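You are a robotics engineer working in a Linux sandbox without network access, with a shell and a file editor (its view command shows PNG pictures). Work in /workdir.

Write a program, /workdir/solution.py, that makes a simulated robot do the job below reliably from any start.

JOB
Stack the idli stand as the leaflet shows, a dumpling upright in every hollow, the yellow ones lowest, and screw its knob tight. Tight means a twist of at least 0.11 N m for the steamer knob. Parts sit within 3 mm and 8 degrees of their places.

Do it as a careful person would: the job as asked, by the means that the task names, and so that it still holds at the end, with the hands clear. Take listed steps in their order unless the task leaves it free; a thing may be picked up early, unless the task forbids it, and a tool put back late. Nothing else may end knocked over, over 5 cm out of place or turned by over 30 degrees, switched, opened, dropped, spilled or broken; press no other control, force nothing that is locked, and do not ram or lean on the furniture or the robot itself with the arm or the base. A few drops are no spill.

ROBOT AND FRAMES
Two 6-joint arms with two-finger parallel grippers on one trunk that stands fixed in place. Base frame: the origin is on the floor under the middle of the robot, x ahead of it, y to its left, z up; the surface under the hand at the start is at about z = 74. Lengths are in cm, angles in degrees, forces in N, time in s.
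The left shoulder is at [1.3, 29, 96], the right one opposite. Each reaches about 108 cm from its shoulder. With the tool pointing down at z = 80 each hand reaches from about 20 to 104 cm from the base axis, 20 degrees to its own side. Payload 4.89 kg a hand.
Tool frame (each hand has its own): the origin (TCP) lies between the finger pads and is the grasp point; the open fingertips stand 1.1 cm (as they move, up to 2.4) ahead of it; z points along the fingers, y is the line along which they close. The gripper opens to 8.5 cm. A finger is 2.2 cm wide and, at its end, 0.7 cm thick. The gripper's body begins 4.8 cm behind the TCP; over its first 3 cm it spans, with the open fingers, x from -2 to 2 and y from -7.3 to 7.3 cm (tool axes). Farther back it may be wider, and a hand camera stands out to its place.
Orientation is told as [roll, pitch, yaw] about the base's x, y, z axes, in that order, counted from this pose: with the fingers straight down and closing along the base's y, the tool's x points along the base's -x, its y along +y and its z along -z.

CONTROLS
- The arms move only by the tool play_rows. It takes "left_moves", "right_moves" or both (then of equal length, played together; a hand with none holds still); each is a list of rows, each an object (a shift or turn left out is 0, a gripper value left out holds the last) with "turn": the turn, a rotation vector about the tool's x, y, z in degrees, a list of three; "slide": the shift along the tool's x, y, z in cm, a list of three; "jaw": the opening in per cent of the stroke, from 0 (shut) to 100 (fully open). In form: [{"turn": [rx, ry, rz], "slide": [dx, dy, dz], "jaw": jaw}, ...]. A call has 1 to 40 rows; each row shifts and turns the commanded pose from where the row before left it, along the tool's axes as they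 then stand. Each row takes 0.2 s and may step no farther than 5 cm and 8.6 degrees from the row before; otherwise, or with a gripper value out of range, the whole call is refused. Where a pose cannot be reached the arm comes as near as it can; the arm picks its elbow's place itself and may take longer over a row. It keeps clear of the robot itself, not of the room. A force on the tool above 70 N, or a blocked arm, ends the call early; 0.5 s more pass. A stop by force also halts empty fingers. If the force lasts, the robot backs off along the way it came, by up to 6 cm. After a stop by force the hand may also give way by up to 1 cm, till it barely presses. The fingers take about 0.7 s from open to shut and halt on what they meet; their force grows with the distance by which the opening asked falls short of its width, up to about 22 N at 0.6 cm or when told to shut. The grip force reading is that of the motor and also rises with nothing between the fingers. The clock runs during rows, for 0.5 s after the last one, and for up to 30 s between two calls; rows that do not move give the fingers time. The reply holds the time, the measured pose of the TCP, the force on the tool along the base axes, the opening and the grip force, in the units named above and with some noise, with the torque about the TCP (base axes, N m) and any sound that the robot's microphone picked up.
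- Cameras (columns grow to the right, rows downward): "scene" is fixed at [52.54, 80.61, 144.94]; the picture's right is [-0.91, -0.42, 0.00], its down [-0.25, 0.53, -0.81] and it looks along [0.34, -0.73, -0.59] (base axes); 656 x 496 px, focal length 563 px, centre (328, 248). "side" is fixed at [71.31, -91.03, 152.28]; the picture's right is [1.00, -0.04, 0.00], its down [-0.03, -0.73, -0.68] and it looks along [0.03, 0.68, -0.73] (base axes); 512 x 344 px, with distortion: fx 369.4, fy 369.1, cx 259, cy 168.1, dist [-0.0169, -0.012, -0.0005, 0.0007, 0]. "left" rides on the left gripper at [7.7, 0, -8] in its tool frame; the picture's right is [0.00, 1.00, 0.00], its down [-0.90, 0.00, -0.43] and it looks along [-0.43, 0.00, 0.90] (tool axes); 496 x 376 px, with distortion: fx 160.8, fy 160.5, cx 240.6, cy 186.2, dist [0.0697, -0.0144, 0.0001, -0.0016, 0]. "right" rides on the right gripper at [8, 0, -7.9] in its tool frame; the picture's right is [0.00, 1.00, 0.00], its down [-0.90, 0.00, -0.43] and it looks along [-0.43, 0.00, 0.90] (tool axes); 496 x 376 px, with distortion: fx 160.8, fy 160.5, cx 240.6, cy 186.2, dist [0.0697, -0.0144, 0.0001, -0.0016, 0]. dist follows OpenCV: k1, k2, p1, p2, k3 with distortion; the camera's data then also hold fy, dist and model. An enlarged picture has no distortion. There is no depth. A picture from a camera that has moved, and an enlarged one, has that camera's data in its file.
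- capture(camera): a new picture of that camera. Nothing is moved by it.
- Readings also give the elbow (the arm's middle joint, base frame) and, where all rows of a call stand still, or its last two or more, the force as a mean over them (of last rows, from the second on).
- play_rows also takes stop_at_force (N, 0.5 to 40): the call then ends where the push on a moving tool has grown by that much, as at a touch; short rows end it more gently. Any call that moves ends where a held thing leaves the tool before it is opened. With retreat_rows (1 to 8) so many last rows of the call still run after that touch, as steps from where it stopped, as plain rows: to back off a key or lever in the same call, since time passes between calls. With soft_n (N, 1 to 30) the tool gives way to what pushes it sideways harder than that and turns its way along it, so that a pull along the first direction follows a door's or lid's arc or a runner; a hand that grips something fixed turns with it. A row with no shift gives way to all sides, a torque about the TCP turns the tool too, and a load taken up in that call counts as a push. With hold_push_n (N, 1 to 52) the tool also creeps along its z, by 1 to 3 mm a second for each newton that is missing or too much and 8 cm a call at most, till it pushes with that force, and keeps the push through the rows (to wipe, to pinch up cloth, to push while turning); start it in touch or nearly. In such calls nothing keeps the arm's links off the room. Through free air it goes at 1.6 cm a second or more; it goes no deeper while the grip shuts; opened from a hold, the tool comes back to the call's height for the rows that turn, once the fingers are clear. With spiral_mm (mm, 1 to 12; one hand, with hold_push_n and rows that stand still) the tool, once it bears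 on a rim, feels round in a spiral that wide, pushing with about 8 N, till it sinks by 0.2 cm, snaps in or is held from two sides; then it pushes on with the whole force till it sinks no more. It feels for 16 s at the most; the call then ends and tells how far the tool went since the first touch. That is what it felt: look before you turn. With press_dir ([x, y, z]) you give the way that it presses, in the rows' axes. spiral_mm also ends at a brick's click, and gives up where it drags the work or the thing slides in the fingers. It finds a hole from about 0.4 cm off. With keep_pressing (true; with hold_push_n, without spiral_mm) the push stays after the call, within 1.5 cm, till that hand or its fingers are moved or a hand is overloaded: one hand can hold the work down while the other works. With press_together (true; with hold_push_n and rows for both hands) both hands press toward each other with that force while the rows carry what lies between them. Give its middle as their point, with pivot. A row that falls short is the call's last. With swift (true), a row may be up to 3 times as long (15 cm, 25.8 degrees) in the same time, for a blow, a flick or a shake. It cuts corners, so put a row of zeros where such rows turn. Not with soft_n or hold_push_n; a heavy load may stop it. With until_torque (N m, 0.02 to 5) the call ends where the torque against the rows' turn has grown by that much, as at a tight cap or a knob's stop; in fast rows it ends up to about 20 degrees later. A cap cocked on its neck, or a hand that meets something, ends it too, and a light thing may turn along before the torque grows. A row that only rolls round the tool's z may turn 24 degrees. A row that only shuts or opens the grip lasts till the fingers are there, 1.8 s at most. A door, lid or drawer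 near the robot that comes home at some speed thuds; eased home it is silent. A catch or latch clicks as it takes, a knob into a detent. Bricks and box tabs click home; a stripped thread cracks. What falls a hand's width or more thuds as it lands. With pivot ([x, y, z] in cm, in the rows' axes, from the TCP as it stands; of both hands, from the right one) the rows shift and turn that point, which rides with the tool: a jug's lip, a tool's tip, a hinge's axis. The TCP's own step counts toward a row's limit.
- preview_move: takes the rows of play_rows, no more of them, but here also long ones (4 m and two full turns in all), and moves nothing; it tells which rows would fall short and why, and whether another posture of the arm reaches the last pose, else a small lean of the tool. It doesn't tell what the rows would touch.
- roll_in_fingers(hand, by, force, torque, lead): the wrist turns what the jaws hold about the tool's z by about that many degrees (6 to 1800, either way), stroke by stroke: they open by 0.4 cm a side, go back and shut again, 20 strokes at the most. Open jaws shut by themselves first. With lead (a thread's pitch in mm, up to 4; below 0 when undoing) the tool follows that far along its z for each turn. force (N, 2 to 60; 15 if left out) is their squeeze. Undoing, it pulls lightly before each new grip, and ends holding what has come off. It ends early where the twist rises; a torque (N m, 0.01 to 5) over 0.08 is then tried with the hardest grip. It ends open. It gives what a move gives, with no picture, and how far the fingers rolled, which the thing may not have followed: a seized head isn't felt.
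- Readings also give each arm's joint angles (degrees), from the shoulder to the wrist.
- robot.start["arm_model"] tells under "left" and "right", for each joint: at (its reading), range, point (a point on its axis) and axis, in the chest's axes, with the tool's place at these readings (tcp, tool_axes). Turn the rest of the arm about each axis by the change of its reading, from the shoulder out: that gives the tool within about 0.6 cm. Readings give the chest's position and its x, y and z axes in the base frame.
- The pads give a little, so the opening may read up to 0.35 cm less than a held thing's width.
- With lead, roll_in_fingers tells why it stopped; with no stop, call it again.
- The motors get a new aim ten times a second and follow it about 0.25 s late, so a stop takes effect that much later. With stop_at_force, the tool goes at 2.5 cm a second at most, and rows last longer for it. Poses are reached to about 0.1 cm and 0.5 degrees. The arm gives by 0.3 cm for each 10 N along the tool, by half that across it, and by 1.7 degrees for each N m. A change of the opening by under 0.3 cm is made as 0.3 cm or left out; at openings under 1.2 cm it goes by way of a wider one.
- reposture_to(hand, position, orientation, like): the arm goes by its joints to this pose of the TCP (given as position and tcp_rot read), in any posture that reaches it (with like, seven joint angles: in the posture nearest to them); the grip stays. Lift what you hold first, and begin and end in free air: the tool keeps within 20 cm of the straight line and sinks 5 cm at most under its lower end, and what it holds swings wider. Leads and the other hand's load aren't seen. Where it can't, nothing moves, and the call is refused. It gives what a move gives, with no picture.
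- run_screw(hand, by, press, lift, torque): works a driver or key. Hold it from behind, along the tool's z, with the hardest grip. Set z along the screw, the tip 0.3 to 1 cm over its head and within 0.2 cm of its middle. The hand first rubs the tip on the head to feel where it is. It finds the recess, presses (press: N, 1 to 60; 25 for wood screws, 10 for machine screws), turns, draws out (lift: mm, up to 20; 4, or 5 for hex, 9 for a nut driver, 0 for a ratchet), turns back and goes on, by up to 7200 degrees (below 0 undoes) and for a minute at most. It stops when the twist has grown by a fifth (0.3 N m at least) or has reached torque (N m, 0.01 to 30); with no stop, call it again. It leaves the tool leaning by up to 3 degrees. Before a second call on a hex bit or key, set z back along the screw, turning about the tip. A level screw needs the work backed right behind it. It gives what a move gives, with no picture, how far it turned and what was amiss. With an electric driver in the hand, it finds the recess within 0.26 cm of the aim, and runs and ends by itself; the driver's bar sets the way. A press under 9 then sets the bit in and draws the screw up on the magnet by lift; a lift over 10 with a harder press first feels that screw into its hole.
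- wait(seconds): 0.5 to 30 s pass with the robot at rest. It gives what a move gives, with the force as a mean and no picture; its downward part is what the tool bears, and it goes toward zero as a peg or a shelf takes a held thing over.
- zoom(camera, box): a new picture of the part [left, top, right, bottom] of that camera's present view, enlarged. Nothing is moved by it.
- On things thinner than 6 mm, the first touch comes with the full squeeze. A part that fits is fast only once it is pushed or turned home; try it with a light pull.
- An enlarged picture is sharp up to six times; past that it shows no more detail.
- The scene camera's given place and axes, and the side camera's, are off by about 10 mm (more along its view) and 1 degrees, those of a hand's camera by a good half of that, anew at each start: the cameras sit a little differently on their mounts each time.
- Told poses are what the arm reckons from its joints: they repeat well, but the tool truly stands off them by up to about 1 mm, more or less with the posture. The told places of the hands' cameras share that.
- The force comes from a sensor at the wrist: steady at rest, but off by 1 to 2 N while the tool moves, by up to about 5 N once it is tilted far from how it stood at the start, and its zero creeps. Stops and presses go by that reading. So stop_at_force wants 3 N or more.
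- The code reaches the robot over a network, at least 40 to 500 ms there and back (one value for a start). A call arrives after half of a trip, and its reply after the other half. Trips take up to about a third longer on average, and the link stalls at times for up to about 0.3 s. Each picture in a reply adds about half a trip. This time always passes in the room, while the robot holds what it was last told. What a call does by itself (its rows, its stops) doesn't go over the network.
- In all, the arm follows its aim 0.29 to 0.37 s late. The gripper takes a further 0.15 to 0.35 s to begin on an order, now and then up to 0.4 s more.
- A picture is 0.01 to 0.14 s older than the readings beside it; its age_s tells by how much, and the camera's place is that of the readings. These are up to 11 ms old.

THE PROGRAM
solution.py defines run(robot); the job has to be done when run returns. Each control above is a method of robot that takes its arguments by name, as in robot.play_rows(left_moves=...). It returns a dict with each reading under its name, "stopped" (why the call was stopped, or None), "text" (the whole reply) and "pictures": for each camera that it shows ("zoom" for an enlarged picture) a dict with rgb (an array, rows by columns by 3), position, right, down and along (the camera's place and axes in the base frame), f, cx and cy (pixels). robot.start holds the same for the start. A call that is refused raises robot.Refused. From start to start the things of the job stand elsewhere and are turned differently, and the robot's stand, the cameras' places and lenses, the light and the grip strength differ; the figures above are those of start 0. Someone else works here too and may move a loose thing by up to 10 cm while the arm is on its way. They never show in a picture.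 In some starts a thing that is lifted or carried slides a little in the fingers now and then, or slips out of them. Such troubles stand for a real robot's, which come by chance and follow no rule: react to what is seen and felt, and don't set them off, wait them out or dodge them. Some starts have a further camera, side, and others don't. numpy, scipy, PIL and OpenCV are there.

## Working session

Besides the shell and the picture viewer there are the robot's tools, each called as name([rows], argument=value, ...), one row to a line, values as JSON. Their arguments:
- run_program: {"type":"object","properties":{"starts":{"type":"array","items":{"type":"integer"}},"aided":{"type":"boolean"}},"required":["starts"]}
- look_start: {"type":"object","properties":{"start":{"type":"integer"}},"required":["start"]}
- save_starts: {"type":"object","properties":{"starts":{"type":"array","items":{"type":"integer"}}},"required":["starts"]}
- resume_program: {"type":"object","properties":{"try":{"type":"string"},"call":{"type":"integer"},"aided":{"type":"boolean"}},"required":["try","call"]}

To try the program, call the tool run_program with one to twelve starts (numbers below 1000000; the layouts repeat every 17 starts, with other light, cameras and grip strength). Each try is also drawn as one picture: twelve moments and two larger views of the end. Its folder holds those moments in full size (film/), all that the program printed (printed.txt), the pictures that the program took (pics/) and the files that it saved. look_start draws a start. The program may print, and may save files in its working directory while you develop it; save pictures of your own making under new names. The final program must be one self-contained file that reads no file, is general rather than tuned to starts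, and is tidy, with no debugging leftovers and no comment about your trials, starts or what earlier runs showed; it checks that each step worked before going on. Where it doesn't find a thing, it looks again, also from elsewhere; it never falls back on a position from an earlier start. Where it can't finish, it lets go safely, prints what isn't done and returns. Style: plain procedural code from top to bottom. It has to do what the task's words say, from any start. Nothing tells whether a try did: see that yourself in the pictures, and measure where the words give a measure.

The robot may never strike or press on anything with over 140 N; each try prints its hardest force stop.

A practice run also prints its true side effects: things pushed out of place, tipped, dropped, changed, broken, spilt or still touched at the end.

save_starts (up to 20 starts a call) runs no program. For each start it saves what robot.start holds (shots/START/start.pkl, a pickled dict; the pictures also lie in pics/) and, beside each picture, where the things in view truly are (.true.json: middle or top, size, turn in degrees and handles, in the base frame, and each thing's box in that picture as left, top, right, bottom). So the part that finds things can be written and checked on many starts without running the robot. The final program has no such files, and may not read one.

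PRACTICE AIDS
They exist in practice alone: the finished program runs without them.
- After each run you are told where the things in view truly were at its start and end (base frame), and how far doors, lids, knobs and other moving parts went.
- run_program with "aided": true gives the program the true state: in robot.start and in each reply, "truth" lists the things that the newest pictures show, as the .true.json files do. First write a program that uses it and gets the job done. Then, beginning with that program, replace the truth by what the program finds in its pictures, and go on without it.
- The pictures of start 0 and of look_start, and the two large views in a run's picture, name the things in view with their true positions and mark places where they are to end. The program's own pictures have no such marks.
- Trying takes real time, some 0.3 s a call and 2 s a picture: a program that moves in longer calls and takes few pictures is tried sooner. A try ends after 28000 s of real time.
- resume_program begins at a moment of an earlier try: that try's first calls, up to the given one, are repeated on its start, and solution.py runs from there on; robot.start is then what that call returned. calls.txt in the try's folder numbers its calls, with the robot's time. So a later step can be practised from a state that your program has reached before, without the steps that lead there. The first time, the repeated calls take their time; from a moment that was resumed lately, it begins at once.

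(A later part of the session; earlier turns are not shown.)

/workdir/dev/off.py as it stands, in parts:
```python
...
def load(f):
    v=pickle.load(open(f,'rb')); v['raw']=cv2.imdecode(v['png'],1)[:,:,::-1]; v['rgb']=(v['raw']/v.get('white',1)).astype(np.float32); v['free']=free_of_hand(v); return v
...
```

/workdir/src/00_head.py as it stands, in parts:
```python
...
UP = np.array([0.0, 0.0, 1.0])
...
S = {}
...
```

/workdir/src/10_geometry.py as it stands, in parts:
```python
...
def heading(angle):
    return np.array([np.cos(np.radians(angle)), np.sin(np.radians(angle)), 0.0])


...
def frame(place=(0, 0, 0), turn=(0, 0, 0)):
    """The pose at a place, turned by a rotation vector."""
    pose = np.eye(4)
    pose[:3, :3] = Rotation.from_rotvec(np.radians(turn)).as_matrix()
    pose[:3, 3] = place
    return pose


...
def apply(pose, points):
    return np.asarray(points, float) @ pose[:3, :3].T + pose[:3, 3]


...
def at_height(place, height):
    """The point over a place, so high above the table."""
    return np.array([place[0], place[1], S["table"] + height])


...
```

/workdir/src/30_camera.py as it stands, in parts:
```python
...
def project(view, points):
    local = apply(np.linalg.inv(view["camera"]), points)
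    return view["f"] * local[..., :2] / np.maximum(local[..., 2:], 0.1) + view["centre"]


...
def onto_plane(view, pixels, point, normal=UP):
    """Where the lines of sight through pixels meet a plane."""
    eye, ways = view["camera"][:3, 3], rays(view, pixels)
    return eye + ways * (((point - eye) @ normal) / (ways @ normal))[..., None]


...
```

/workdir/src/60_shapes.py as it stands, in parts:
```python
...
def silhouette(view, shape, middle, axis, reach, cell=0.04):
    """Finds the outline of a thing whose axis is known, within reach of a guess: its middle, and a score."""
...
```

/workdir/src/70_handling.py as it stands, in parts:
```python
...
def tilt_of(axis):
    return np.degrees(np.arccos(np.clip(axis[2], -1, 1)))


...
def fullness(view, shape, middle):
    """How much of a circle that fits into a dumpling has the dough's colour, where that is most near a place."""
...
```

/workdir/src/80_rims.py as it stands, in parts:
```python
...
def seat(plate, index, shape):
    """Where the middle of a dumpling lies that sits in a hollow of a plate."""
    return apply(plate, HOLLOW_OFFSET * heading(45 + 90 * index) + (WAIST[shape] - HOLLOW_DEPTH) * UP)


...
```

```bash
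cd /workdir; cat src/80_rims.py
```

```text
# ---------------------------------------------------------------- plates

def rim_pose(middle, way, side, lean):
    """The pose that grips a level plate's rim at a bearing from its middle, the camera to one side or the other."""
    grip = middle + (PLATE_RADIUS - 0.125) * heading(way) + RIM_GRIP_HEIGHT * UP
    return tool_pose(grip, -side * lean, 0, way - 90 * side, (0, 0, fingertip(0.5) - 0.58))


def strain(hand, pose):
    """How hard a pose is for an arm; infinite if it is out of reach."""
    stretch, twist, _, _ = posture(hand, pose)
    return 6 * max(0, stretch - 75) + max(0, abs(twist) - 140) if reachable(hand, pose) else np.inf


def stack_yaw(tiers):
    """The yaw that some stacked plates have in common."""
    return tiers[0]["yaw"] + np.mean([wrap(tier["yaw"] - tiers[0]["yaw"], 90) for tier in tiers])


def rim_grips(hand, plate, thing):
    """The pose to take a plate and the plate's yaw on the stand, such that there is room at both ends. Or None.

    A gripped plate may settle at any lean to the fingers, so the stand has to be in reach for the least and the most.
    """
    low, high = (at_height(S["foot"]["at"], height) for height in (S["stack"] + DECK_THICKNESS, ROD_HEIGHT + 2.5))
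    yaw, home, choices = bearing(plate[:3, 0]), bearing(S["shoulder"][hand] - low), []
    finals = stack_yaw(S["tiers"]) + np.arange(0, 360, 90) if S["tiers"] else yaw + np.arange(0, 360, 30)
    for side, final, corner in itertools.product((1, -1), finals, np.arange(0, 360, 22.5)):
        if abs(wrap(final + corner - home)) < 80:
            pose = rim_pose(plate[:3, 3], yaw + corner, side, RIM_LEAN)
            cost = strain(hand, pose) + max(strain(hand, rim_pose(high, final + corner, side, lean)) for lean in (3, 29))
            cost += abs(wrap(final + corner - home)) / 2 + abs(wrap(final - yaw)) / 4
            choices += [(cost, pose, side, final, corner)] if cost < np.inf else []
    for enough in (0.8, 0.3):
        for _, pose, side, final, corner in sorted(choices, key=lambda choice: choice[0]):
            ends = [rim_pose(low, final + corner, side, lean) for lean in (3, 29)]
            if min(clearance(hand, end, 2.0, "rod") for end in ends) > 0.3 and room_for(hand, pose, 2.0, thing) > enough:
                return pose, final
    return None


def take_plate():
    """Picks up a plate by its rim. Returns the hand and the plate's yaw on the stand."""
    thing, _ = find("plate")
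    for hand in sorted(HANDS, key=lambda hand: span(S["shoulder"][hand], thing["at"]) - (10 if hand == "left" else 0)):
        middle = at_height(thing["at"], DECK_HEIGHT)
        view = go_and_see(hand, middle, at_height(middle, 34), PLATE_RADIUS + 1)
        plate = view and plate_pose(view, frame(middle), 2.0)
        if plate is None:
            continue
        plate = frame(onto_plane(view, project(view, plate[:3, 3]), middle), bearing(plate[:3, 0]) * UP)
        grip = rim_grips(hand, plate, thing)
        trace(view, "plate", plate[:3, 3], bearing(plate[:3, 0]), grip and grip[1])
        if grip is not None:
            break
    else:
        raise Failed("a plate cannot be gripped")
    pose, yaw = grip
    travel(hand, pose @ frame((0, 0, -3.0)), opening=2.0)
    view = look(hand, plate[:3, 3], PLATE_RADIUS)
    seen = plate_pose(view, plate, 0.8, turns=[-3, 0, 3])
    trace(view, "before grip", None if seen is None else seen[:3, 3] - plate[:3, 3])
    if seen is None:
        raise Failed("the plate has moved")
    touch_free(hand, shifted(pose, seen[:3, 3] - plate[:3, 3]))
    set_jaw(hand, 0.0)
    S["held"][hand] = {"shape": "plate", "pose": np.linalg.inv(pose_of(hand)) @ seen, "from": seen}
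    drop_from_list(thing)
    lift(hand, 3.5, 1.0)
    plate_in_hand(hand)
    return hand, yaw


def plate_in_hand(hand):
    """Sees anew how the held plate lies in the fingers, and returns its pose."""
    check_grip(hand)
    held, tips = S["held"][hand]["pose"], np.array([0, 0, fingertip(0.5)])
    view = look(hand, apply(pose_of(hand), held[:3, 3]), PLATE_RADIUS)
    for rolls, turns in (([0], [0]), (range(-12, 13, 3), range(-9, 10, 3))):
        seen, score = track_plate(view, [view["tool"] @ frame(tips, (hinge, roll, 0)) @ frame(-tips) @ held @ frame(turn=turn * UP)
                                         for hinge in range(-30, 31, 2) for roll in rolls for turn in turns])
        change = np.linalg.inv(view["tool"] @ held) @ seen
        trace(view, "in hand", score, change[:3, 3], turn_of(change), opening_of(hand), reading(hand, "grasp_force"))
        if score > 0.48:
            S["held"][hand]["pose"] = held = np.linalg.inv(view["tool"]) @ seen
            S["load"][hand] = apply(held, [PLATE_RADIUS * ring / 6 * heading(way) - DECK_HEIGHT * UP
                                           for ring in range(1, 7) for way in range(0, 360, 60 // ring)])
            return seen
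    raise Failed("the plate is not seen in the hand")


def holding(hand, place, yaw):
    """The pose of the tool that has the held plate level at a place."""
    return frame(place, yaw * UP) @ np.linalg.inv(S["held"][hand]["pose"])


def put_plate_back(hand):
    """Lays the held plate down where it was taken from."""
    plate = S["held"][hand]["from"]
    carry(hand, holding(hand, plate[:3, 3] + 3 * UP, bearing(plate[:3, 0])), 1.7)
    plate_in_hand(hand)
    follow(hand, [holding(hand, plate[:3, 3], bearing(plate[:3, 0]))], 0.5, stop_at_force=6.0)
    let_go(hand, 2.0, -3.5 * S["aim"][hand][:3, 2])


def centre_plate(hand, tip, yaw):
    """Brings the held plate's hole over the rod's tip, as the other hand's camera sees both."""
    hover = tip + 1.0 * UP
    carry(hand, holding(hand, hover + 2 * UP, yaw), 1.7)
    plate_in_hand(hand)
    move(hand, [holding(hand, hover, yaw)], 1.0)
    for _ in range(4):
        plate = pose_of(hand) @ S["held"][hand]["pose"]
        view = look(other_hand(hand), plate[:3, 3], PLATE_RADIUS - 1)
        shifts = itertools.product(np.arange(-0.6, 0.7, 0.15), np.arange(-0.6, 0.7, 0.15), [0])
        seen, score = track_plate(view, [shifted(plate, shift) for shift in shifts], 0.05)
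        hole = onto_plane(view, project(view, seen[:3, 3]), plate[:3, 3])
        trace(view, "watch", score, hole - tip, seen[2, 3] - plate[2, 3], turn_of(np.linalg.inv(plate) @ seen))
        if score < 0.4:
            raise Failed("the plate is not seen over the rod")
        if span(hole, tip) < 0.04:
            return
        move(hand, [shifted(S["aim"][hand], (tip - hole) * [1, 1, 0])])


def thread_plate():
    """Threads a plate on the rod while the other hand watches from above, and lets it down on the stack."""
    hand, yaw = take_plate()
    for _ in range(4):
        hover = holding(hand, at_height(S["foot"]["at"], ROD_HEIGHT + 2.5), yaw)
        over_stand(other_hand(hand), ROD_HEIGHT + 27, [hover, raised(hover), S["aim"][hand]])
        if span(holding(hand, S["foot"]["at"], yaw)[:3, 3], hover[:3, 3]) > 1.5:
            park(other_hand(hand))
            continue
        tip = see_tip(other_hand(hand))
        centre_plate(hand, tip, yaw)
        stopped = follow(hand, [shifted(S["aim"][hand], -2.7 * UP)], 0.3, stop_at_force=4.0)
        if not stopped and plate_in_hand(hand)[2, 3] < tip[2] - 0.9:
            break
        lift(hand, 4.0, 1.0)
        carry(hand, shifted(hover, 13 * heading(bearing(hover[:3, 3] - tip))), 1.7)
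    else:
        raise Failed("the plate did not go on the rod")
    park(other_hand(hand))
    deck = at_height(plate_in_hand(hand)[:3, 3], S["stack"] + DECK_THICKNESS + 0.05)
    follow(hand, [holding(hand, deck + 2.5 * UP, yaw), holding(hand, deck, yaw)], 0.5, stop_at_force=6.0)
    trace(None, "plate down", plate_in_hand(hand)[:3, 3] - deck)
    let_go(hand, 2.0, -3.5 * S["aim"][hand][:3, 2])


def top_plate(view, deck, yaws, least=0.4):
    """The pose of the plate that lies on the stand at a height, or None."""
    middle = at_height(S["foot"]["at"], deck)
    shifts = list(itertools.product((-0.25, 0, 0.25), (-0.25, 0, 0.25), [0]))
    seen, score = track_plate(view, [frame(middle + shift, yaw * UP) for yaw in yaws for shift in shifts], 0.02)
    trace(view, "top plate", score, seen[:3, 3] - middle, bearing(seen[:3, 0]), tilt_of(seen[:3, 2]))
    if score < (least if np.linalg.norm(seen[:3, 3] - middle) < 0.3 else 0.4) or abs(seen[2, 3] - middle[2]) > 1.0:
        return None
    return shifted(seen, onto_plane(view, project(view, seen[:3, 3]), middle) - seen[:3, 3])


def plate_is_on():
    """Whether a new plate lies on the stack. Notes it as a tier."""
    hand, deck = hands_for(S["foot"]["at"])[0], S["stack"] + DECK_THICKNESS
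    middle = at_height(S["foot"]["at"], deck)
    view = go_and_see(hand, middle, at_height(middle, ROD_HEIGHT + 22), PLATE_RADIUS + 1)
    plate = view and top_plate(view, deck, range(0, 90, 2))
    if plate is None:
        return False
    S["tiers"].append({"deck": deck, "yaw": bearing(plate[:3, 0]), "filled": []})
    S["stack"] = deck
    return True


# ---------------------------------------------------------------- dumplings

def see_top_plate(hand):
    """A picture of the top plate from where the hand is, and that plate's pose."""
    tier = S["tiers"][-1]
    for turns in (range(-6, 7, 2), range(-44, 45, 2)):
        view = look(hand, at_height(S["foot"]["at"], tier["deck"]), PLATE_RADIUS)
        plate = top_plate(view, tier["deck"], tier["yaw"] + np.array(turns), 0.25)
        if plate is not None:
            tier["yaw"], S["foot"]["at"] = bearing(plate[:3, 0]), plate[:3, 3]
            return view, plate
        see_stand(hand)
    raise Failed("the plate on the stand is not seen")


def seat(plate, index, shape):
    """Where the middle of a dumpling lies that sits in a hollow of a plate."""
    return apply(plate, HOLLOW_OFFSET * heading(45 + 90 * index) + (WAIST[shape] - HOLLOW_DEPTH) * UP)


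def release_in_hollow(hand, index):
    """Lowers the held dumpling from above into a hollow, lets it go and draws the hand up."""
    held = S["held"][hand]
    _, plate = see_top_plate(hand)
    check_grip(hand)
    pose = shifted(S["aim"][hand], seat(plate, index, held["shape"]) + RELEASE_HEIGHT * UP - apply(pose_of(hand), held["point"]))
    move(hand, [shifted(pose, 1.5 * UP)], 1.5)
    if not follow(hand, [pose], 0.4, stop_at_force=3.5):
        follow(hand, [pose])
    let_go(hand, SOFT_GRIP + 0.45, 3.5 * UP)
    move(hand, [shifted(S["aim"][hand], 3 * UP)], opening=STROKE)


def camera_over(point, radius):
    """The hand whose camera looks down on a point of the stand. One goes there if none is."""
    for hand in HANDS:
        if span((pose_of(hand) @ mount_of(hand))[:3, 3], point) < 2 and in_sight(hand, pose_of(hand), point, radius):
            return hand
    for hand in hands_for(point):
        pose = viewpoint(hand, point, at_height(point, ROD_HEIGHT + 18), radius)
        if pose is not None:
            travel(hand, pose, opening=STROKE)
            return hand
    raise Failed("no hand can look down on the stand")


def in_hollow(hand, kind, index):
    """The upright dumpling that a hand's camera sees in a hollow from where it is, and how far off the middle. Or None."""
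    middle = seat(see_top_plate(hand)[1], index, kind)
    view = look(hand, middle, 3.6)
    seen, score = silhouette(view, kind, middle, UP, 0.8)
    seen = onto_plane(view, project(view, seen), middle)
    if kind == "round":
        upright = score > 0.55 and sample(hues(view["rgb"])["yellow"].astype(np.uint8), project(view, seen)[None, None]).all()
    else:
        tip, star = pleats(view, seen + TIP_OVER_WAIST * UP, 0.3)
        upright = score > 0.35 and star > 0.22
        trace(None, "star", star, tip - seen)
    trace(view, "set", middle, seen - middle, score, upright)
    return ({"kind": kind, "shape": kind, "axis": UP, "at": seen}, span(seen, middle)) if upright else None


def lift_from_hollow(hand, thing, index):
    """Takes hold of a dumpling that sits off its hollow's middle, with a finger on either side of the way it is off."""
    off, opening = unit((thing["at"] - hollow(index)) * [1, 1, 0]), SOFT_GRIP + 0.55
    poses = all_round(thing["at"] + RELEASE_HEIGHT * UP, LEAN, GRIP_POINT[thing["shape"]])
    for askew in (0.35, 0.7, 1.1):
        pose = best_pose(hand, [pose for pose in poses if abs(pose[:3, 1] @ off) < askew], opening, "hollow", least=0.0)
        if pose is not None:
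            break
    else:
        raise Failed("there is no room to grip a dumpling in its hollow")
    travel(hand, shifted(pose, 3.5 * UP), opening=opening)
    found = in_hollow(hand, thing["kind"], index)
    pose = shifted(pose, (found[0] if found else thing)["at"] - thing["at"])
    move(hand, [shifted(pose, 2 * UP)])
    if follow(hand, [pose], 0.3, stop_at_force=3.0):
        lift(hand, 0.1)
    grasp(hand, found[0] if found else thing)
    check_grip(hand)
    lift(hand, 4.5, 1.5)


def set_dumpling(kind, index):
    """Fetches a dumpling and sets it into a hollow of the top plate."""
    hand = fetch(kind, kind, (LEAN, 50), hollow(index), "hollow")
    held, place = S["held"][hand], hollow(index) + (WAIST[kind] + RELEASE_HEIGHT) * UP
    pose = best_pose(hand, all_round(place, held["pitch"], held["point"]), SOFT_GRIP + 0.45, "hollow", least=-0.15)
    if pose is None:
        raise Failed("there is no room to set a dumpling into its hollow")
    carry(hand, shifted(pose, 4 * UP))
    release_in_hollow(hand, index)


def dumpling_is_in(kind, index):
    """Whether a dumpling sits upright in a hollow. Sets it anew while it is off the middle, and notes it."""
    hand = camera_over(hollow(index), 3.6)
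    for allowed in (0.2, 0.22, 0.25, np.inf):
        found = in_hollow(hand, kind, index)
        if found is None:
            return False
        if found[1] < allowed:
            S["tiers"][-1]["filled"].append(index)
            return True
        lift_from_hollow(hand, found[0], index)
        release_in_hollow(hand, index)


# ---------------------------------------------------------------- the knob

def push(hand, force, rows=({},) * 5, **options):
    """Plays rows while the tool pushes ahead with a force."""
    note(hand, S["robot"].play_rows(**{hand + "_moves": list(rows)}, hold_push_n=force, **options))


def feel_down(hand, pose):
    """Lowers the held knob from a pose till it bears on something. Returns the tool's height there."""
    move(hand, [shifted(S["aim"][hand], UP * max(0.0, pose[2, 3] + 0.3 - S["aim"][hand][2, 3])), shifted(pose, 0.3 * UP)], 1.5)
    move(hand, [pose])
    follow(hand, [shifted(pose, -1.5 * UP)], 0.15, stop_at_force=3.5)
    push(hand, 5)
    trace(None, "feel", pose_of(hand)[:3, 3] - pose[:3, 3], reading(hand, "force"))
    return pose_of(hand)[2, 3]


def roll_knob(hand, by):
    """Rolls the knob along its thread. True if it has become hard to turn."""
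    stopped = note(hand, S["robot"].roll_in_fingers(hand=hand, by=by, force=20, torque=0.15, lead=LEAD * np.sign(by)))
    trace(None, "roll", S["reply"]["text"].split("fingers rolled")[-1].replace("\n", " "), pose_of(hand)[:3, 3])
    return stopped


def start_knob():
    """Sets the knob on the rod, makes sure that it sinks over the tip, and gives it its first turns."""
    hand = fetch("knob", "knob", (0,), at_height(S["foot"]["at"], ROD_HEIGHT - 3), "rod")
    point = S["held"][hand]["point"]
    for _ in range(3):
        poses = all_round(at_height(S["foot"]["at"], ROD_HEIGHT + WAIST["knob"] + 1.5), 0, point + [3.5, 0, 0])
        carry(hand, min(poses, key=lambda pose: strain(hand, pose) + strain(hand, pose @ frame((3.5, 0, 0))) + abs(posture(hand, pose)[1]) / 9))
        check_grip(hand)
        if see_stand(hand):
            break
    else:
        raise Failed("the stand was not found")
    tip, middle = see_tip(hand), apply(pose_of(hand), point)
    view = look(hand, middle, 3.0)
    seen, score = silhouette(view, "knob", middle, UP, 0.8)
    trace(view, "held knob", (seen - middle) @ pose_of(hand)[:3, :3], score, point)
    if score < 0.3 or np.linalg.norm(seen - middle) > 0.35:
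        raise Failed("the knob does not sit straight in the fingers")
    pose = shifted(S["aim"][hand], tip + (WAIST["knob"] + 0.5) * UP - middle)
    on_tip = feel_down(hand, pose @ frame((0, 0.6, 0)))
    if feel_down(hand, pose) > on_tip - 0.15:
        push(hand, 8, spiral_mm=3)
        trace(None, "spiral", pose_of(hand)[:3, 3] - pose[:3, 3], reading(hand, "force"))
        if pose_of(hand)[2, 3] > on_tip - 0.15:
            raise Failed("the knob did not go on the rod")
    roll_knob(hand, 600)
    let_go(hand, WIDTH["knob"] + 1.7, 3.5 * UP)


def knob_height():
    """How far the knob stands above the top spacer, seen at a slant. None if it is not on the rod."""
    hand = hands_for(S["foot"]["at"])[0]
    middle = at_height(S["foot"]["at"], S["stack"] + WAIST["knob"])
    eye = middle + 20 * heading(bearing(S["shoulder"][hand] - middle)) + 18 * UP
    if go_and_see(hand, middle, eye, PLATE_RADIUS, pitches=(-15, -30, 0)) is None:
        raise Failed("the knob cannot be seen from the side")
    middle = at_height(see_top_plate(hand)[1][:3, 3], S["stack"] + WAIST["knob"])
    view = look(hand, middle, 3.4)
    seen, score = silhouette(view, "knob", middle + 0.3 * UP, UP, 0.7)
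    seen = onto_plane(view, project(view, seen), middle, heading(bearing(eye - middle)))
    trace(view, "knob height", seen - middle, score)
    return seen[2] - middle[2] if score > 0.45 else None


def knob_is_on():
    return knob_height() is not None


def tighten_knob():
    """Screws the knob down. For the last twist the hand presses on it, so that the stand does not turn along."""
    hand = hands_for(S["foot"]["at"])[0]
    over_stand(hand)
    middle = at_height(S["foot"]["at"], S["stack"] + 0.4 + WAIST["knob"])
    pose = min(all_round(middle, 0, GRIP_POINT["knob"]), key=lambda pose: abs(posture(hand, pose)[1]))
    travel(hand, shifted(pose, 2.5 * UP), opening=WIDTH["knob"] + 1.7)
    view = look(hand, middle, 3.4)
    seen, score = silhouette(view, "knob", middle, UP, 0.9)
    trace(view, "knob there", (seen - middle) @ pose[:3, :3], score)
    if score < 0.35 or np.linalg.norm(seen - middle) > 0.6:
        raise Failed("the knob is not on the rod")
    touch_free(hand, pose)
    if S["attempt"]:
        roll_knob(hand, -270)
    S["twist"] = 0.0
    if any(roll_knob(hand, 900) for _ in range(4)):
        if posture(hand, pose_of(hand))[1] < -40:
            move(hand, [S["aim"][hand] @ frame(turn=-90 * UP)])
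        rest = reading(hand, "torque")[2]
        set_jaw(hand, 0.0)
        push(hand, 12)
        for _ in range(10):
            push(hand, 12, [{"turn": [0, 0, 2.5]}] * 3)
            S["twist"] = reading(hand, "torque")[2] - rest
            trace(None, "twist", S["twist"], rest, reading(hand, "force"))
            if S["twist"] > FINAL_TWIST:
                break
    let_go(hand, WIDTH["knob"] + 1.7, 4 * UP)


def knob_is_tight():
    height = knob_height() if S.get("twist", 0.0) > FINAL_TWIST else None
    return height is not None and height < 0.35
```

```bash
cd /workdir; ls runs | tr '\n' ' '; echo; for d in runs/03[0-9]_* runs/02[6-9]_*; do if [ -f $d/log.txt ]; then echo "== $d $(grep -c . $d/log.txt) $(tail -1 $d/log.txt | cut -c1-80)"; grep -E "FAILED|sound" $d/log.txt | cut -c1-170 | head -8; fi; done
```

```text
002_start14 003_start14 004_start14 005_start14 006_start14 007_start10 007_start4 007_start6 007_start7 008_start16 009_start17 009_start18 009_start19 009_start20 009_start21 009_start22 009_start23 009_start24 009_start27 009_start28 009_start29 009_start30 010_start31 011_start31 012_start31 013_start6 014_start31 015_start31 016_start34 016_start40 017_start40 018_start40 019_start6 020_start6 021_start34 021_start40 022_start34 022_start40 023_start34 024_start34 025_start34 026_start34 027_start17 027_start34 028_start17 029_start17 029_start34 030_start17 030_start34 031_start40 032_start40 033_start40 034_start40 035_start31 035_start34 035_start53 035_start57 036_start57 037_start57 038_start35 038_start36 038_start37 038_start38 038_start44 039_start38 
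== runs/030_start17 28 97 c478 t844 REPLY play_rows stopped in row 2 (right hand): the held thing left 
== runs/030_start34 23 83 c423 t720 sight pointed [ 0.1  -0.07  0.  ] 0.77
== runs/031_start40 19 21 c906 t1750 top plate 0.71 [ 0.02  0.02 -0.05] 82.44 0.42
== runs/032_start40 60 60 c1189 t2005 top plate 0.70 [-0.01 -0.02 -0.01] 77.44 0.04
== runs/033_start40 33 33 c947 t1813 stand [ 0.1  -0.09  0.  ] 0.96
== runs/034_start40 25 26 c920 t1757 CHECKPOINT tightening
== runs/035_start31 128 161 c501 t1026 put down 40.30 0.31 [70.   16.   73.98]
85 c226 t491 FAILED dumpling 3 of plate 1 the right hand does not hold its part
107 c298 t644 FAILED dumpling 3 of plate 1 the left hand does not hold its part
120 c347 t738 FAILED dumpling 3 of plate 1 the left hand does not hold its part
133 c396 t830 FAILED dumpling 3 of plate 1 the left hand does not hold its part
146 c445 t922 FAILED dumpling 3 of plate 1 the left hand does not hold its part
159 c494 t1015 FAILED dumpling 3 of plate 1 the left hand does not hold its part
== runs/035_start34 380 448 c1154 t2233 CHECKPOINT tightening
63 c170 t328 FAILED dumpling 2 of plate 1 the right hand does not hold its part
89 c247 t462 FAILED dumpling 3 of plate 1 the right hand does not hold its part
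102 c296 t553 FAILED dumpling 3 of plate 1 the right hand does not hold its part
128 c374 t688 FAILED dumpling 4 of plate 1 the right hand does not hold its part
141 c423 t771 FAILED dumpling 4 of plate 1 the right hand does not hold its part
154 c472 t855 FAILED dumpling 4 of plate 1 the right hand does not hold its part
267 c738 t1351 FAILED dumpling 4 of plate 2 a thing is no longer where it was seen
307 c837 t1532 FAILED plate 3 the left hand was stopped in row 19 (left hand): the held thing left the tool; the commanded pose is now the measured one
== runs/035_start53 134 170 c577 t1000 put down 39.80 0.15 [74.   28.   73.97]
57 c158 t302 FAILED dumpling 1 of plate 1 the left hand does not hold its part
66 c199 t372 FAILED dumpling 1 of plate 1 a dumpling is not where it was seen
77 c245 t458 FAILED dumpling 1 of plate 1 the right hand does not hold its part
103 c325 t598 FAILED dumpling 2 of plate 1 the left hand does not hold its part
116 c374 t677 FAILED dumpling 2 of plate 1 the left hand does not hold its part
129 c423 t756 FAILED dumpling 2 of plate 1 the left hand does not hold its part
142 c472 t835 FAILED dumpling 2 of plate 1 the left hand does not hold its part
155 c521 t913 FAILED dumpling 2 of plate 1 the left hand does not hold its part
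== runs/035_start57 160 207 c654 t1329 FAILED dumpling 4 of plate 1 there is no room to grip a round
88 c230 t500 FAILED dumpling 2 of plate 1 the right hand does not hold its part
101 c279 t596 FAILED dumpling 2 of plate 1 the right hand does not hold its part
114 c328 t693 FAILED dumpling 2 of plate 1 the right hand does not hold its part
124 c368 t773 FAILED dumpling 2 of plate 1 there is no room to grip a round
167 c484 t998 FAILED dumpling 4 of plate 1 there is no room to grip a round
175 c518 t1065 FAILED dumpling 4 of plate 1 there is no room to grip a round
183 c552 t1132 FAILED dumpling 4 of plate 1 there is no room to grip a round
191 c586 t1198 FAILED dumpling 4 of plate 1 there is no room to grip a round
== runs/036_start57 23 35 c300 t624 REPLY play_rows stopped in row 1 (right hand): the held thing left 
== runs/037_start57 68 83 c507 t1017 CHECKPOINT d2p1
8 c232 t502 FAILED dumpling 2 of plate 1 the right hand does not hold its part
21 c282 t601 FAILED dumpling 2 of plate 1 the right hand does not hold its part
34 c334 t710 FAILED dumpling 2 of plate 1 the left hand does not hold its part
47 c383 t801 FAILED dumpling 2 of plate 1 the right hand does not hold its part
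70 c456 t931 FAILED dumpling 2 of plate 1 the right hand does not hold its part
== runs/038_start35 473 531 c1435 t2706 CHECKPOINT tightening
82 c198 t383 FAILED dumpling 1 of plate 1 the right hand was stopped in row 40 (right hand): the force on the tool passed its limit at 80 N (the readings are from after t
89 c231 t440 FAILED dumpling 1 of plate 1 the right hand was stopped in row 8 (right hand): the force on the tool passed its limit at 88 N (the readings are from after th
94 c259 t488 FAILED dumpling 1 of plate 1 the right hand was stopped in row 8 (right hand): the force on the tool passed its limit at 88 N (the readings are from after th
99 c287 t535 FAILED dumpling 1 of plate 1 the right hand was stopped in row 8 (right hand): the force on the tool passed its limit at 87 N (the readings are from after th
111 c328 t595 FAILED dumpling 1 of plate 1 the right hand does not hold its part
123 c372 t664 FAILED dumpling 1 of plate 1 the right hand does not hold its part
135 c416 t733 FAILED dumpling 1 of plate 1 the right hand does not hold its part
147 c460 t803 FAILED dumpling 1 of plate 1 the right hand does not hold its part
== runs/038_start36 132 189 c685 t1233 FAILED dumpling 4 of plate 1 a dumpling is not where it was seen
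68 c185 t346 FAILED dumpling 2 of plate 1 a dumpling is not where it was seen
97 c278 t516 FAILED dumpling 3 of plate 1 a dumpling is not where it was seen
126 c370 t698 FAILED dumpling 4 of plate 1 a dumpling is not where it was seen
133 c405 t758 FAILED dumpling 4 of plate 1 a dumpling is not where it was seen
140 c440 t818 FAILED dumpling 4 of plate 1 a dumpling is not where it was seen
147 c475 t876 FAILED dumpling 4 of plate 1 a dumpling is not where it was seen
154 c510 t936 FAILED dumpling 4 of plate 1 a dumpling is not where it was seen
161 c545 t995 FAILED dumpling 4 of plate 1 a dumpling is not where it was seen
== runs/038_start37 310 366 c881 t2000 CHECKPOINT tightening
96 c240 t539 FAILED dumpling 2 of plate 1 the right hand was stopped in row 39 (right hand): the force on the tool passed its limit at 72 N (the readings are from after t
101 c267 t592 FAILED dumpling 2 of plate 1 the right hand was stopped in row 9 (right hand): the force on the tool passed its limit at 73 N (the readings are from after t
111 c303 t669 FAILED dumpling 3 of plate 1 a thing is no longer where it was seen
118 c338 t742 FAILED dumpling 3 of plate 1 a dumpling is not where it was seen
== runs/038_start38 285 330 c746 t1481 CHECKPOINT tightening
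== runs/038_start44 309 359 c853 t1618 CHECKPOINT tightening
133 c319 t568 FAILED dumpling 1 of plate 2 a thing is no longer where it was seen
294 c695 t1204 FAILED dumpling 4 of plate 3 the right hand does not hold its part
== runs/039_start38 72 54 c237 t411 CHECKPOINT tipped
== runs/026_start34 2 2 c184 t305 REPLY play_rows stopped in row 1 (right hand): the held thing left t
== runs/027_start17 33 33 c605 t957 REPLY play_rows stopped in row 2 (right hand): the held thing left 
== runs/027_start34 18 18 c329 t497 REPLY play_rows stopped in row 2 (right hand): the held thing left 
== runs/029_start17 19 19 c532 t901 REPLY play_rows stopped in row 7 (right hand): the force on the too
== runs/029_start34 21 21 c532 t867 REPLY play_rows stopped in row 7 (right hand): the force on the too
```

```bash
cd /workdir; cat dev/t1.py dev/g8.py dev/full.py dev/off.py dev/show.py dev/sum.sh; cat /tmp/t2.py
```

```text
def run(robot):
    restore(robot,'/workdir/runs/038_start38/state_plate_1.pkl')
    import json
    KIND='pointed'
    def shots(tag,indices):
        for index in indices:
            hand=camera_over(hollow(index),3.6)
            view,plate=see_top_plate(hand); mid=seat(plate,index,KIND)
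            T=[t for t in D['truth'] if 'dumpling' in t['name'] and span(t['centre'],S['foot']['at'])<9]
            trace(look(hand,mid,3.6),tag,index,mid,plate,T)
    shots('empty',(0,2))
    for index,tilt,drop,off in ((0,70,2.0,(0,0)),(2,0,5,(1.5,1.0)),(1,90,2.5,(0.5,0)),(3,40,4,(0,-1.5))):
        hand=fetch(KIND,KIND,(LEAN,),hollow(index),'hollow'); held=S['held'][hand]
        place=hollow(index)+(1.6+drop)*UP+[*off,0]
        pose=best_pose(hand,all_round(place,max(-45,held['pitch']-tilt),held['point']),4.0,'hollow',least=-0.1)
        carry(hand,shifted(pose,3*UP)); move(hand,[pose]); let_go(hand,5.0,5*UP)
        move(hand,[shifted(S['aim'][hand],3*UP)],opening=STROKE)
        shots('drop',[index])
    shots('all',(0,2,1,3))
    hand=camera_over(at_height(S['foot']['at'],3.5),9); see_top_plate(hand)
    print([(t['name'],t['centre'],t['tilt']) for t in D['truth'] if 'dumpling' in t['name'] and span(t['centre'],S['foot']['at'])<12])
    checkpoint('tipped')

def run(robot):
    restore(robot,'/workdir/runs/035_start57/state_d1p1.pkl')
    thing=min(listed('round'),key=lambda t:span(t['at'],(72.6,-22.2))); thing['misses']=-1
    print(see_to('dumpling 2 of plate 1',set_dumpling,dumpling_is_in,'round',2))

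_see_to=see_to; _set_up=set_up
def see_to(name,*a):
    ok=_see_to(name,*a)
    if ok: checkpoint(name.replace('dumpling ','d').replace(' of plate ','p').replace(' ','_'))
    return ok
def set_up(robot): _set_up(Counting(robot))
import glob,pickle,sys,json,os
_src=''.join(open(f).read() for f in sorted(glob.glob('/workdir/src/*.py')))
exec(compile(_src,'src','exec'))
drift=checkpoint=trace=save_quiet=lambda *a:None
np.set_printoptions(precision=2,suppress=True,linewidth=200)
S.update(table=74.0,things=[],tiers=[],stack=1.2,load={h:np.zeros((0,3)) for h in HANDS},shoulder={'left':np.array([1.3,29,96]),'right':np.array([1.3,-29,96])})
def load(f):
    v=pickle.load(open(f,'rb')); v['raw']=cv2.imdecode(v['png'],1)[:,:,::-1]; v['rgb']=(v['raw']/v.get('white',1)).astype(np.float32); v['free']=free_of_hand(v); return v
def bgr(v): return np.ascontiguousarray(np.clip(v['rgb'],0,255).astype(np.uint8)[:,:,::-1])
def mont(ims,cols,out='/tmp/v0.png',sc=1):
    h=max(i.shape[0] for i in ims);w=max(i.shape[1] for i in ims)
    ims=[cv2.copyMakeBorder(i,0,h-i.shape[0],0,w-i.shape[1],0) for i in ims]
    while len(ims)%cols: ims.append(ims[0]*0)
    m=np.vstack([np.hstack(ims[i:i+cols]) for i in range(0,len(ims),cols)])
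    if sc!=1: m=cv2.resize(m,None,fx=sc,fy=sc,interpolation=cv2.INTER_AREA if sc<1 else cv2.INTER_CUBIC)
    cv2.imwrite(out,m)
def lastrun(): return sorted(glob.glob('/workdir/runs/*'),key=os.path.getmtime)[-1]
STARTS=(17,18,19,20,21,22,23,24,27,28,29,30)
def cload(st,name):
    v=load('/workdir/runs/009_start%d/%s.pkl'%(st,name)); err,w=pickle.load(open('/workdir/dev/cal.pkl','rb'))[st,v['hand']]
    v['camera']=v['told']@err; v['rgb']=v['rgb']/w.astype(np.float32); v['free']=free_of_hand(v); return v
def truth(st): return pickle.load(open('/workdir/runs/009_start%d/truth.pkl'%st,'rb'))
exec(open('/workdir/dev/off.py').read())
# usage: show.py RUN cols scale pattern...
run=sys.argv[1]; cols=int(sys.argv[2]); sc=float(sys.argv[3]); ims=[]
fs=sorted({f for p in sys.argv[4:] for f in glob.glob('/workdir/runs/%s/v%s.pkl'%(run,p))})
for f in fs:
    im=cv2.resize(bgr(load(f)),None,fx=sc,fy=sc,interpolation=cv2.INTER_AREA); cv2.putText(im,(f.split('/')[-2][4:].replace('start','') +' ' if '*' in run else '')+os.path.basename(f)[1:-4],(2,12),0,0.42,(0,255,0)); ims.append(im)
mont(ims,cols)
#!/bin/bash
# usage: sum.sh RUNPREFIX
for d in /workdir/runs/$1_*; do echo "== $(basename $d) last: $(grep CHECKPOINT $d/log.txt | tail -1 | cut -d' ' -f2,3,5)"; grep FAILED $d/log.txt | cut -c1-170 | sed 's/FAILED //'; done
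exec(open('/workdir/dev/off.py').read())
import time
AX=[UP]+[frame(turn=tilt*heading(way))[:3,2] for tilt in range(20,161,20) for way in np.arange(0,360,22/np.sin(np.radians(tilt)))]
print(len(AX))
def lying(view,kind,mid):
    r=[(*silhouette(view,kind,mid+0.3*UP,a,1.4,0.06)[::-1],a) for a in AX]
    return max(r,key=lambda x:x[0])
def rough(view,mid):
    rgb,valid,grid=flatten(view,frame(mid),2.8,0.05)
    g=np.log(rgb[...,1]+5); d=cv2.GaussianBlur(g,(0,0),1.3)-cv2.GaussianBlur(g,(0,0),2.6)
    m=valid&(np.linalg.norm(grid,axis=-1)<2.3)
    return np.percentile(np.abs(d[m]),[50,80,95])*100
fs=[f for p in ('empty','drop','all') for f in sorted(glob.glob('/workdir/runs/039_start38/v*_%s.pkl'%p))]
for f in fs:
    v=load(f); mid=v['args'][1]; t=time.time(); s,m,a=lying(v,'pointed',mid); T=[(t['centre'],t['tilt']) for t in v['args'][3] if span(t['centre'],mid)<2.5]
    print(f[-14:-4],'%.2f'%s,m-mid,'%.0f %.0f'%(tilt_of(a),bearing(a)),rough(v,mid),T)
print(time.time()-t)
n=0
for f in sorted(glob.glob('/workdir/runs/03[5-8]*/v*_set.pkl')):
    v=load(f)
    if v['args'][3]==False and n<40:
        n+=1
        if n%3: continue
        mid=v['args'][0]; print(f[14:-8],['%.2f'%lying(v,k,mid)[0] for k in DUMPLINGS],rough(v,mid))
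```

```bash
cd /workdir; for s in 35 36 37 38 44; do echo "== $s"; grep -E " squeeze |does not hold" runs/038_start$s/log.txt | awk '{ if ($4=="squeeze") printf "%s/%s/%s  ", $5,$6,$7; else printf "[LOST] " }'; echo; done; sed -n '/^10[0-9] /,/^16[0-9] /p' runs/038_start35/log.txt | grep -E "squeeze|held dump|put down|fit|sight|REPLY" | cut -c1-190 | head -40
```

```text
== 35
0/3.48/0.8  0/1.96/42.5  0/3.48/0.9  0/3.44/0.2  [LOST] 1/3.52/0.7  [LOST] 2/3.48/0.1  [LOST] 3/3.48/0.6  [LOST] 4/3.28/2.3  0/3.48/0.7  0/3.52/0.8  0/3.48/0.6  0/1.84/43.1  0/3.48/0.6  [LOST] 1/3.44/0.0  0/3.48/0.8  [LOST] 1/3.44/0.2  0/3.52/0.4  0/3.52/0.4  0/2.00/42.5  0/3.48/0.4  0/3.48/0.9  [LOST] 1/3.48/0.6  1/3.48/1.1  0/3.52/0.2  0/3.44/0.2  0/1.84/42.4  0/2.84/43.2  0/2.80/43.2  0/2.80/42.7  0/2.80/42.8  0/2.80/43.2  0/2.80/42.8  0/2.80/42.5  0/2.80/43.5  0/2.80/43.4  
== 36
0/1.85/42.6  0/3.51/0.4  0/3.51/0.0  0/3.44/0.3  0/3.51/0.9  0/3.51/0.3  0/3.51/0.4  
== 37
0/1.85/39.4  0/3.53/0.4  0/1.85/39.8  0/3.43/0.2  0/3.53/0.8  0/3.43/0.7  0/3.43/0.5  0/1.85/40.1  0/3.46/0.3  0/3.43/1.0  0/3.43/1.0  0/3.53/0.2  0/3.53/0.8  0/2.01/39.8  0/3.53/0.4  0/3.43/0.6  0/3.53/0.5  0/3.43/0.4  0/1.85/39.9  0/2.87/40.1  
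== 38
0/1.96/20.4  0/3.48/0.5  0/3.51/0.5  0/3.48/0.3  0/3.51/0.5  0/3.48/0.4  0/2.00/21.1  0/3.51/0.5  0/3.48/0.1  0/3.51/0.2  0/3.48/0.9  0/1.96/21.0  0/3.48/0.7  0/3.51/0.6  0/3.51/0.0  0/3.44/0.7  0/3.48/0.5  0/3.48/0.4  0/2.00/21.0  0/2.89/20.7  
== 44
0/1.96/40.1  0/3.48/0.5  0/3.44/1.0  0/3.52/0.3  0/3.52/0.2  0/2.00/40.1  0/3.44/0.7  0/3.52/0.1  0/3.52/0.2  0/3.52/0.1  0/1.84/39.9  0/3.52/0.5  0/3.52/0.4  0/3.44/0.7  0/3.52/0.3  0/3.52/0.4  0/3.52/0.1  [LOST] 1/3.52/0.1  0/2.00/39.4  0/2.81/40.0  0/2.88/39.4  
107 c321 t586 REPLY play_rows stopped in row 3 (right hand): the force on the tool changed by as muc [] [(4.0, 0.1, [-1.3, -0.1, -0.4]), (8.52, 0.0, [0.6, -0.2, -0.9])]
108 c325 t593 squeeze 0 3.44 0.2
110 c328 t595 held dumpling [86.4   5.42 81.98] [ 0.23 -0.24  0.22] 0.54 0.77 False 3.44
113 c335 t607 put down 40.20 0.08 [66.   14.   73.89]
119 c365 t656 REPLY play_rows stopped in row 4 (right hand): the force on the tool changed by as muc [] [(4.08, 0.1, [-1.1, -0.5, -0.8]), (8.52, 0.1, [0.4, -0.5, -0.4])]
120 c369 t663 squeeze 1 3.52 0.7
122 c372 t664 held dumpling [85.82  6.58 82.13] [ 0.26 -0.08  0.24] 0.54 0.80 False 3.48
125 c379 t677 put down 40.00 0.08 [66.   14.   73.89]
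131 c409 t726 REPLY play_rows stopped in row 3 (right hand): the force on the tool changed by as muc [] [(4.04, 0.2, [-1.1, 0.1, -0.8]), (8.52, 0.0, [0.2, 0.1, -0.6])]
132 c413 t732 squeeze 2 3.48 0.1
134 c416 t733 held dumpling [85.35  7.48 82.06] [ 0.28 -0.11  0.26] 0.56 0.80 False 3.48
137 c423 t746 put down 39.90 0.08 [66.   14.   73.89]
143 c453 t795 REPLY play_rows stopped in row 5 (right hand): the force on the tool changed by as muc [] [(4.04, 0.3, [-1.0, -1.1, -0.6]), (8.52, 0.0, [0.7, 0.6, -0.9])]
144 c457 t802 squeeze 3 3.48 0.6
146 c460 t803 held dumpling [85.03  8.29 82.08] [0.34 0.05 0.33] 0.50 0.76 False 3.44
149 c467 t816 put down 40.10 0.08 [66.   16.   73.89]
155 c501 t877 squeeze 4 3.28 2.3
157 c504 t879 held dumpling [84.88  8.59 81.95] [0.04 0.03 0.03] 0.58 1.00 True 3.28
```

```bash
cd /workdir; for s in 35 44; do grep -B7 -A3 "does not hold" runs/038_start$s/log.txt | awk -F' ' '{c=substr($2,2)+0; if (c>520) print}' | cut -c1-200; done; grep -B8 -A4 "plate 3 the left" runs/035_start34/log.txt | cut -c1-220
```

```text
227 c661 t1159 plate down [ 0.04  0.06 -0.01]
228 c666 t1170 top plate 0.80 [ 0.04  0.15 -0.04] 87.42 0.04
229 c666 t1170 CHECKPOINT plate_2
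233 c674 t1185 fit pointed 0.026 0.33 [ 88.5  -14.4   75.05] -0.15 [(0.031, 35)]
234 c676 t1192 sight pointed [ 0.03 -0.04  0.  ] 0.74
235 c682 t1200 squeeze 0 3.48 0.6
236 c684 t1202 held dumpling [ 88.51 -14.45  80.2 ] [0.02 0.07 0.02] 0.46 0.95 False 3.44
237 c684 t1202 FAILED dumpling 1 of plate 2 the right hand does not hold its part
238 c686 t1205 carry [8 5 5 5]
239 c691 t1212 put down 39.90 0.15 [ 92.   -18.    73.89]
240 c713 t1250 stock [('fo', [81, 5]), ('pl', [77, 41]), ('po', [91, -29]), ('po', [82, -29]), ('kn', [93, -46]), ('po', [82, -52]), ('sp', [102, -15]), ('sp', [66, -9]), ('po', [108, -37]), ('po', [7
255 c750 t1332 star 0.37 [-0.06  0.04  2.2 ]
256 c750 t1332 set [77.31  9.35 82.21] [0.03 0.07 0.  ] 0.58 True
257 c750 t1332 CHECKPOINT d1p2
261 c759 t1350 fit pointed 0.026 0.29 [ 81.95 -29.31  76.22] 1.02 [(0.031, 35)]
262 c761 t1356 sight pointed [ 0.01 -0.    0.  ] 0.74
263 c767 t1364 squeeze 0 3.48 0.8
264 c769 t1366 held dumpling [ 81.83 -29.3   81.17] [ 0.02 -0.04  0.01] 0.40 0.96 False 3.48
265 c769 t1366 FAILED dumpling 2 of plate 2 the right hand does not hold its part
266 c771 t1369 carry [9 5 5 5 5 5 5 5 5 5 5 5]
267 c776 t1378 put down 39.60 0.15 [ 72.   -12.    73.89]
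268 c798 t1416 stock [('fo', [81, 5]), ('pl', [77, 41]), ('po', [91, -29]), ('kn', [92, -46]), ('po', [82, -52]), ('sp', [102, -15]), ('sp', [66, -9]), ('po', [108, -37]), ('po', [70, -37]), ('po', [6
360 c986 t1760 star 0.45 [-0.04  0.04  2.2 ]
361 c986 t1760 set [77.32  9.38 86.88] [ 0.05 -0.    0.  ] 0.57 True
362 c986 t1760 CHECKPOINT d1p3
366 c995 t1780 fit pointed 0.027 0.03 [108.5  -37.59  75.14] -0.06 [(0.031, 137)]
367 c997 t1788 sight pointed [-0.01 -0.04  0.  ] 0.70
368 c1003 t1796 squeeze 0 3.48 0.9
369 c1005 t1798 held dumpling [108.42 -37.64  80.18] [0.01 0.04 0.01] 0.45 0.96 False 3.48
370 c1005 t1798 FAILED dumpling 2 of plate 3 the right hand does not hold its part
371 c1007 t1801 carry [8 5 5 5 5 5 5 5 5 5]
372 c1012 t1809 put down 39.80 0.15 [ 92.   -36.    73.89]
373 c1034 t1847 stock [('fo', [81, 5]), ('kn', [92, -46]), ('po', [82, -52]), ('sp', [102, -15]), ('po', [74, -53]), ('po', [92, -36])]
284 c672 t1157 held dumpling [ 75.95 -41.51  81.55] [-0.   -0.03  0.  ] 0.58 1.00 True 3.52
285 c672 t1157 carry [9 5 5 5 6 6 6 6 6 6 6 6 6 6 6 6 6 6 6 6 6 6 6 6 6 6 6 5 5 5]
286 c677 t1169 put down -45.00 35.38 [ 74.   -58.    73.92]
290 c685 t1185 fit pointed 0.022 57.91 [ 75.01 -57.48  75.5 ] -0.20 [(0.035, 34)]
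291 c687 t1193 sight pointed [-0.    0.11 -0.08] 0.52
292 c693 t1202 squeeze 0 3.52 0.1
293 c695 t1204 held dumpling [ 74.92 -57.38  80.63] [ 0.04 -0.15  0.04] 0.31 0.96 False 3.52
294 c695 t1204 FAILED dumpling 4 of plate 3 the right hand does not hold its part
295 c697 t1206 carry [8 6 6 6 6 6 6 6 6 6 6 6 6 6 6 5 5 5]
296 c702 t1216 put down 28.07 2.77 [ 74.   -58.    73.92]
297 c724 t1250 stock [('fo', [77, -7]), ('sp', [62, -14]), ('kn', [102, -22]), ('po', [74, -58])]
299 c826 t1507 plate [83.41 35.99 75.48] 48.67 91.40
300 c828 t1513 before grip [-0.02  0.02 -0.  ]
301 c833 t1520 in hand 0.72 [0.47 0.33 2.49] [-16.6    6.8    1.99] 0.53 27.9
302 c833 t1520 over 3
303 c835 t1528 stand [ 0.01 -0.03  0.  ] 0.97
304 c836 t1528 tip [-0.02  0.06  0.  ] 0.63
305 c836 t1528 carry [ 7  7  7  7  7  7  7  7  7  7  7  7  7  7  7 13 13 13 15 15 20 20 21 21 21 21 18]
306 c837 t1528 REPLY play_rows stopped in row 19 (left hand): the held thing left the tool; the comma [] [(8.52, 0.0, [-0.8, 2.0, 0.1]), (0.0, 24.9, [-1.6, 0.9, -0.8])]
307 c837 t1532 FAILED plate 3 the left hand was stopped in row 19 (left hand): the held thing left the tool; the commanded pose is now the measured one
308 c840 t1535 lost 
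309 c864 t1574 stock [('fo', [87, -7]), ('kn', [91, -38]), ('po', [84, -58]), ('po', [90, -44]), ('sp', [60, -16]), ('po', [64, -57]), ('po', [108, -41]), ('pl', [85, 13])]
310 c866 t1578 top plate 0.38 [ 0.1   0.08 -0.79] 18.48 2.60
311 c871 t1588 plate [85.38 13.01 75.48] 71.60 91.40
```

```bash
cd /workdir; cat > /tmp/t3.py <<'E'
exec(open('/workdir/dev/off.py').read())
import time,re
AX=[UP]+[frame(turn=tilt*heading(way))[:3,2] for tilt in range(20,161,20) for way in np.arange(0,360,25/np.sin(np.radians(tilt)))]
print(len(AX))
def stray(view,kind,plate,filled):
    view=dict(view,free=view['free'].copy())
    for i in filled:
        ring=seat(plate,i,kind)+2.3*np.array([heading(a) for a in range(0,360,20)])
        cv2.fillConvexPoly(view['free'],project(view,ring).astype(np.int32),0)
    mid=plate[:3,3]+0.6*UP
    r=[(*silhouette(view,kind,mid,a,7.6,0.07)[::-1],a) for a in AX]
    s,m,a=max(r,key=lambda x:x[0])
    m=onto_plane(view,project(view,m),mid)
    return s,apply(np.linalg.inv(plate),m),a,fullness(view,kind,m)
def states(run):
    st=pickle.load(open(run+'/state_plate_1.pkl','rb'))[0] if os.path.exists(run+'/state_plate_1.pkl') else None
    out=[];tier=0;filled=[]
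    for l in open(run+'/log.txt'):
        w=l.split()
        if w[3]=='CHECKPOINT':
            if w[4].startswith('plate_'): tier=int(w[4][-1]); filled=[]; fresh=True
            m=re.match(r'd(\d)p(\d)',w[4])
            if m: 
                filled=filled+[(0,2,1,3)[int(m.group(1))-1]]; out.append((last,tier,list(filled),w[4]))
        if w[3]=='top' and w[4]=='plate': last=int(w[0])
    return out
for run in sys.argv[1:]:
    run='/workdir/runs/'+run
    for n,tier,filled,name in states(run)[::2]:
        v=load(run+'/v%03d_top_plate.pkl'%n); st=pickle.load(open(run+'/state_%s.pkl'%name,'rb'))[0]
        S['table']=st['table']; T=st['tiers'][-1]; plate=frame(at_height(st['foot']['at'],T['deck']),T['yaw']*UP)
        t=time.time(); s,m,a,fu=stray(v,'round' if tier==1 else 'pointed',plate,filled)
        print(run[-11:],name,'%.2f'%s,m,'%.0f'%tilt_of(a),'full %.2f'%fu,'%.1fs'%(time.time()-t))
if len(sys.argv)==1:
    run='/workdir/runs/039_start38'
    fs=sorted(glob.glob(run+'/v*_empty.pkl')+glob.glob(run+'/v*_drop.pkl'))
    done=[]
    for f in fs:
        n=int(f.split('/v')[1][:3]); a=load(f)['args']; v=load(run+'/v%03d_top_plate.pkl'%(n-1)); plate=a[2]
        s,m,ax,fu=stray(v,'pointed',plate,done)
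        print(f[-14:],done,'%.2f'%s,m,'%.0f'%tilt_of(ax),'full %.2f'%fu,[(apply(np.linalg.inv(plate),t['centre']),t['tilt']) for t in a[3]][-4:])
        if 'drop' in f: done.append(a[0])
E
python3 /tmp/t3.py & python3 /tmp/t3.py 038_start38 038_start44 > /tmp/o2.txt; wait; cat /tmp/o2.txt
```

```text
87
v002_empty.pkl [] 0.63 [3.73 3.42 0.57] 100 full 1.00 []
v004_empty.pkl [] 0.54 [-3.54  3.23  0.58] 100 full 1.00 []
/v014_drop.pkl [] 0.78 [3.85 2.99 0.59] 120 full 1.00 [(array([3.66, 3.35, 0.76]), 58)]
/v024_drop.pkl [0] 0.75 [-4.05 -4.51  0.6 ] 120 full 1.00 [(array([3.59, 3.32, 0.76]), 58)]
/v034_drop.pkl [0, 2] 0.84 [-3.43  3.52  0.61] 160 full 1.00 [(array([-3.83,  3.6 ,  0.17]), 130), (array([3.57, 3.34, 0.74]), 58)]
/v044_drop.pkl [0, 2, 1] 0.66 [ 4.22 -4.17  0.61] 120 full 1.00 [(array([-3.8 ,  3.57,  0.16]), 130), (array([3.7 , 3.21, 0.76]), 57)]
87Traceback (most recent call last):
  File "/tmp/t3.py", line 29, in <module>
    for n,tier,filled,name in states(run)[::2]:
                              ~~~~~~^^^^^
  File "/tmp/t3.py", line 20, in states
    if w[3]=='CHECKPOINT':
       ~^^^
IndexError: list index out of range
```

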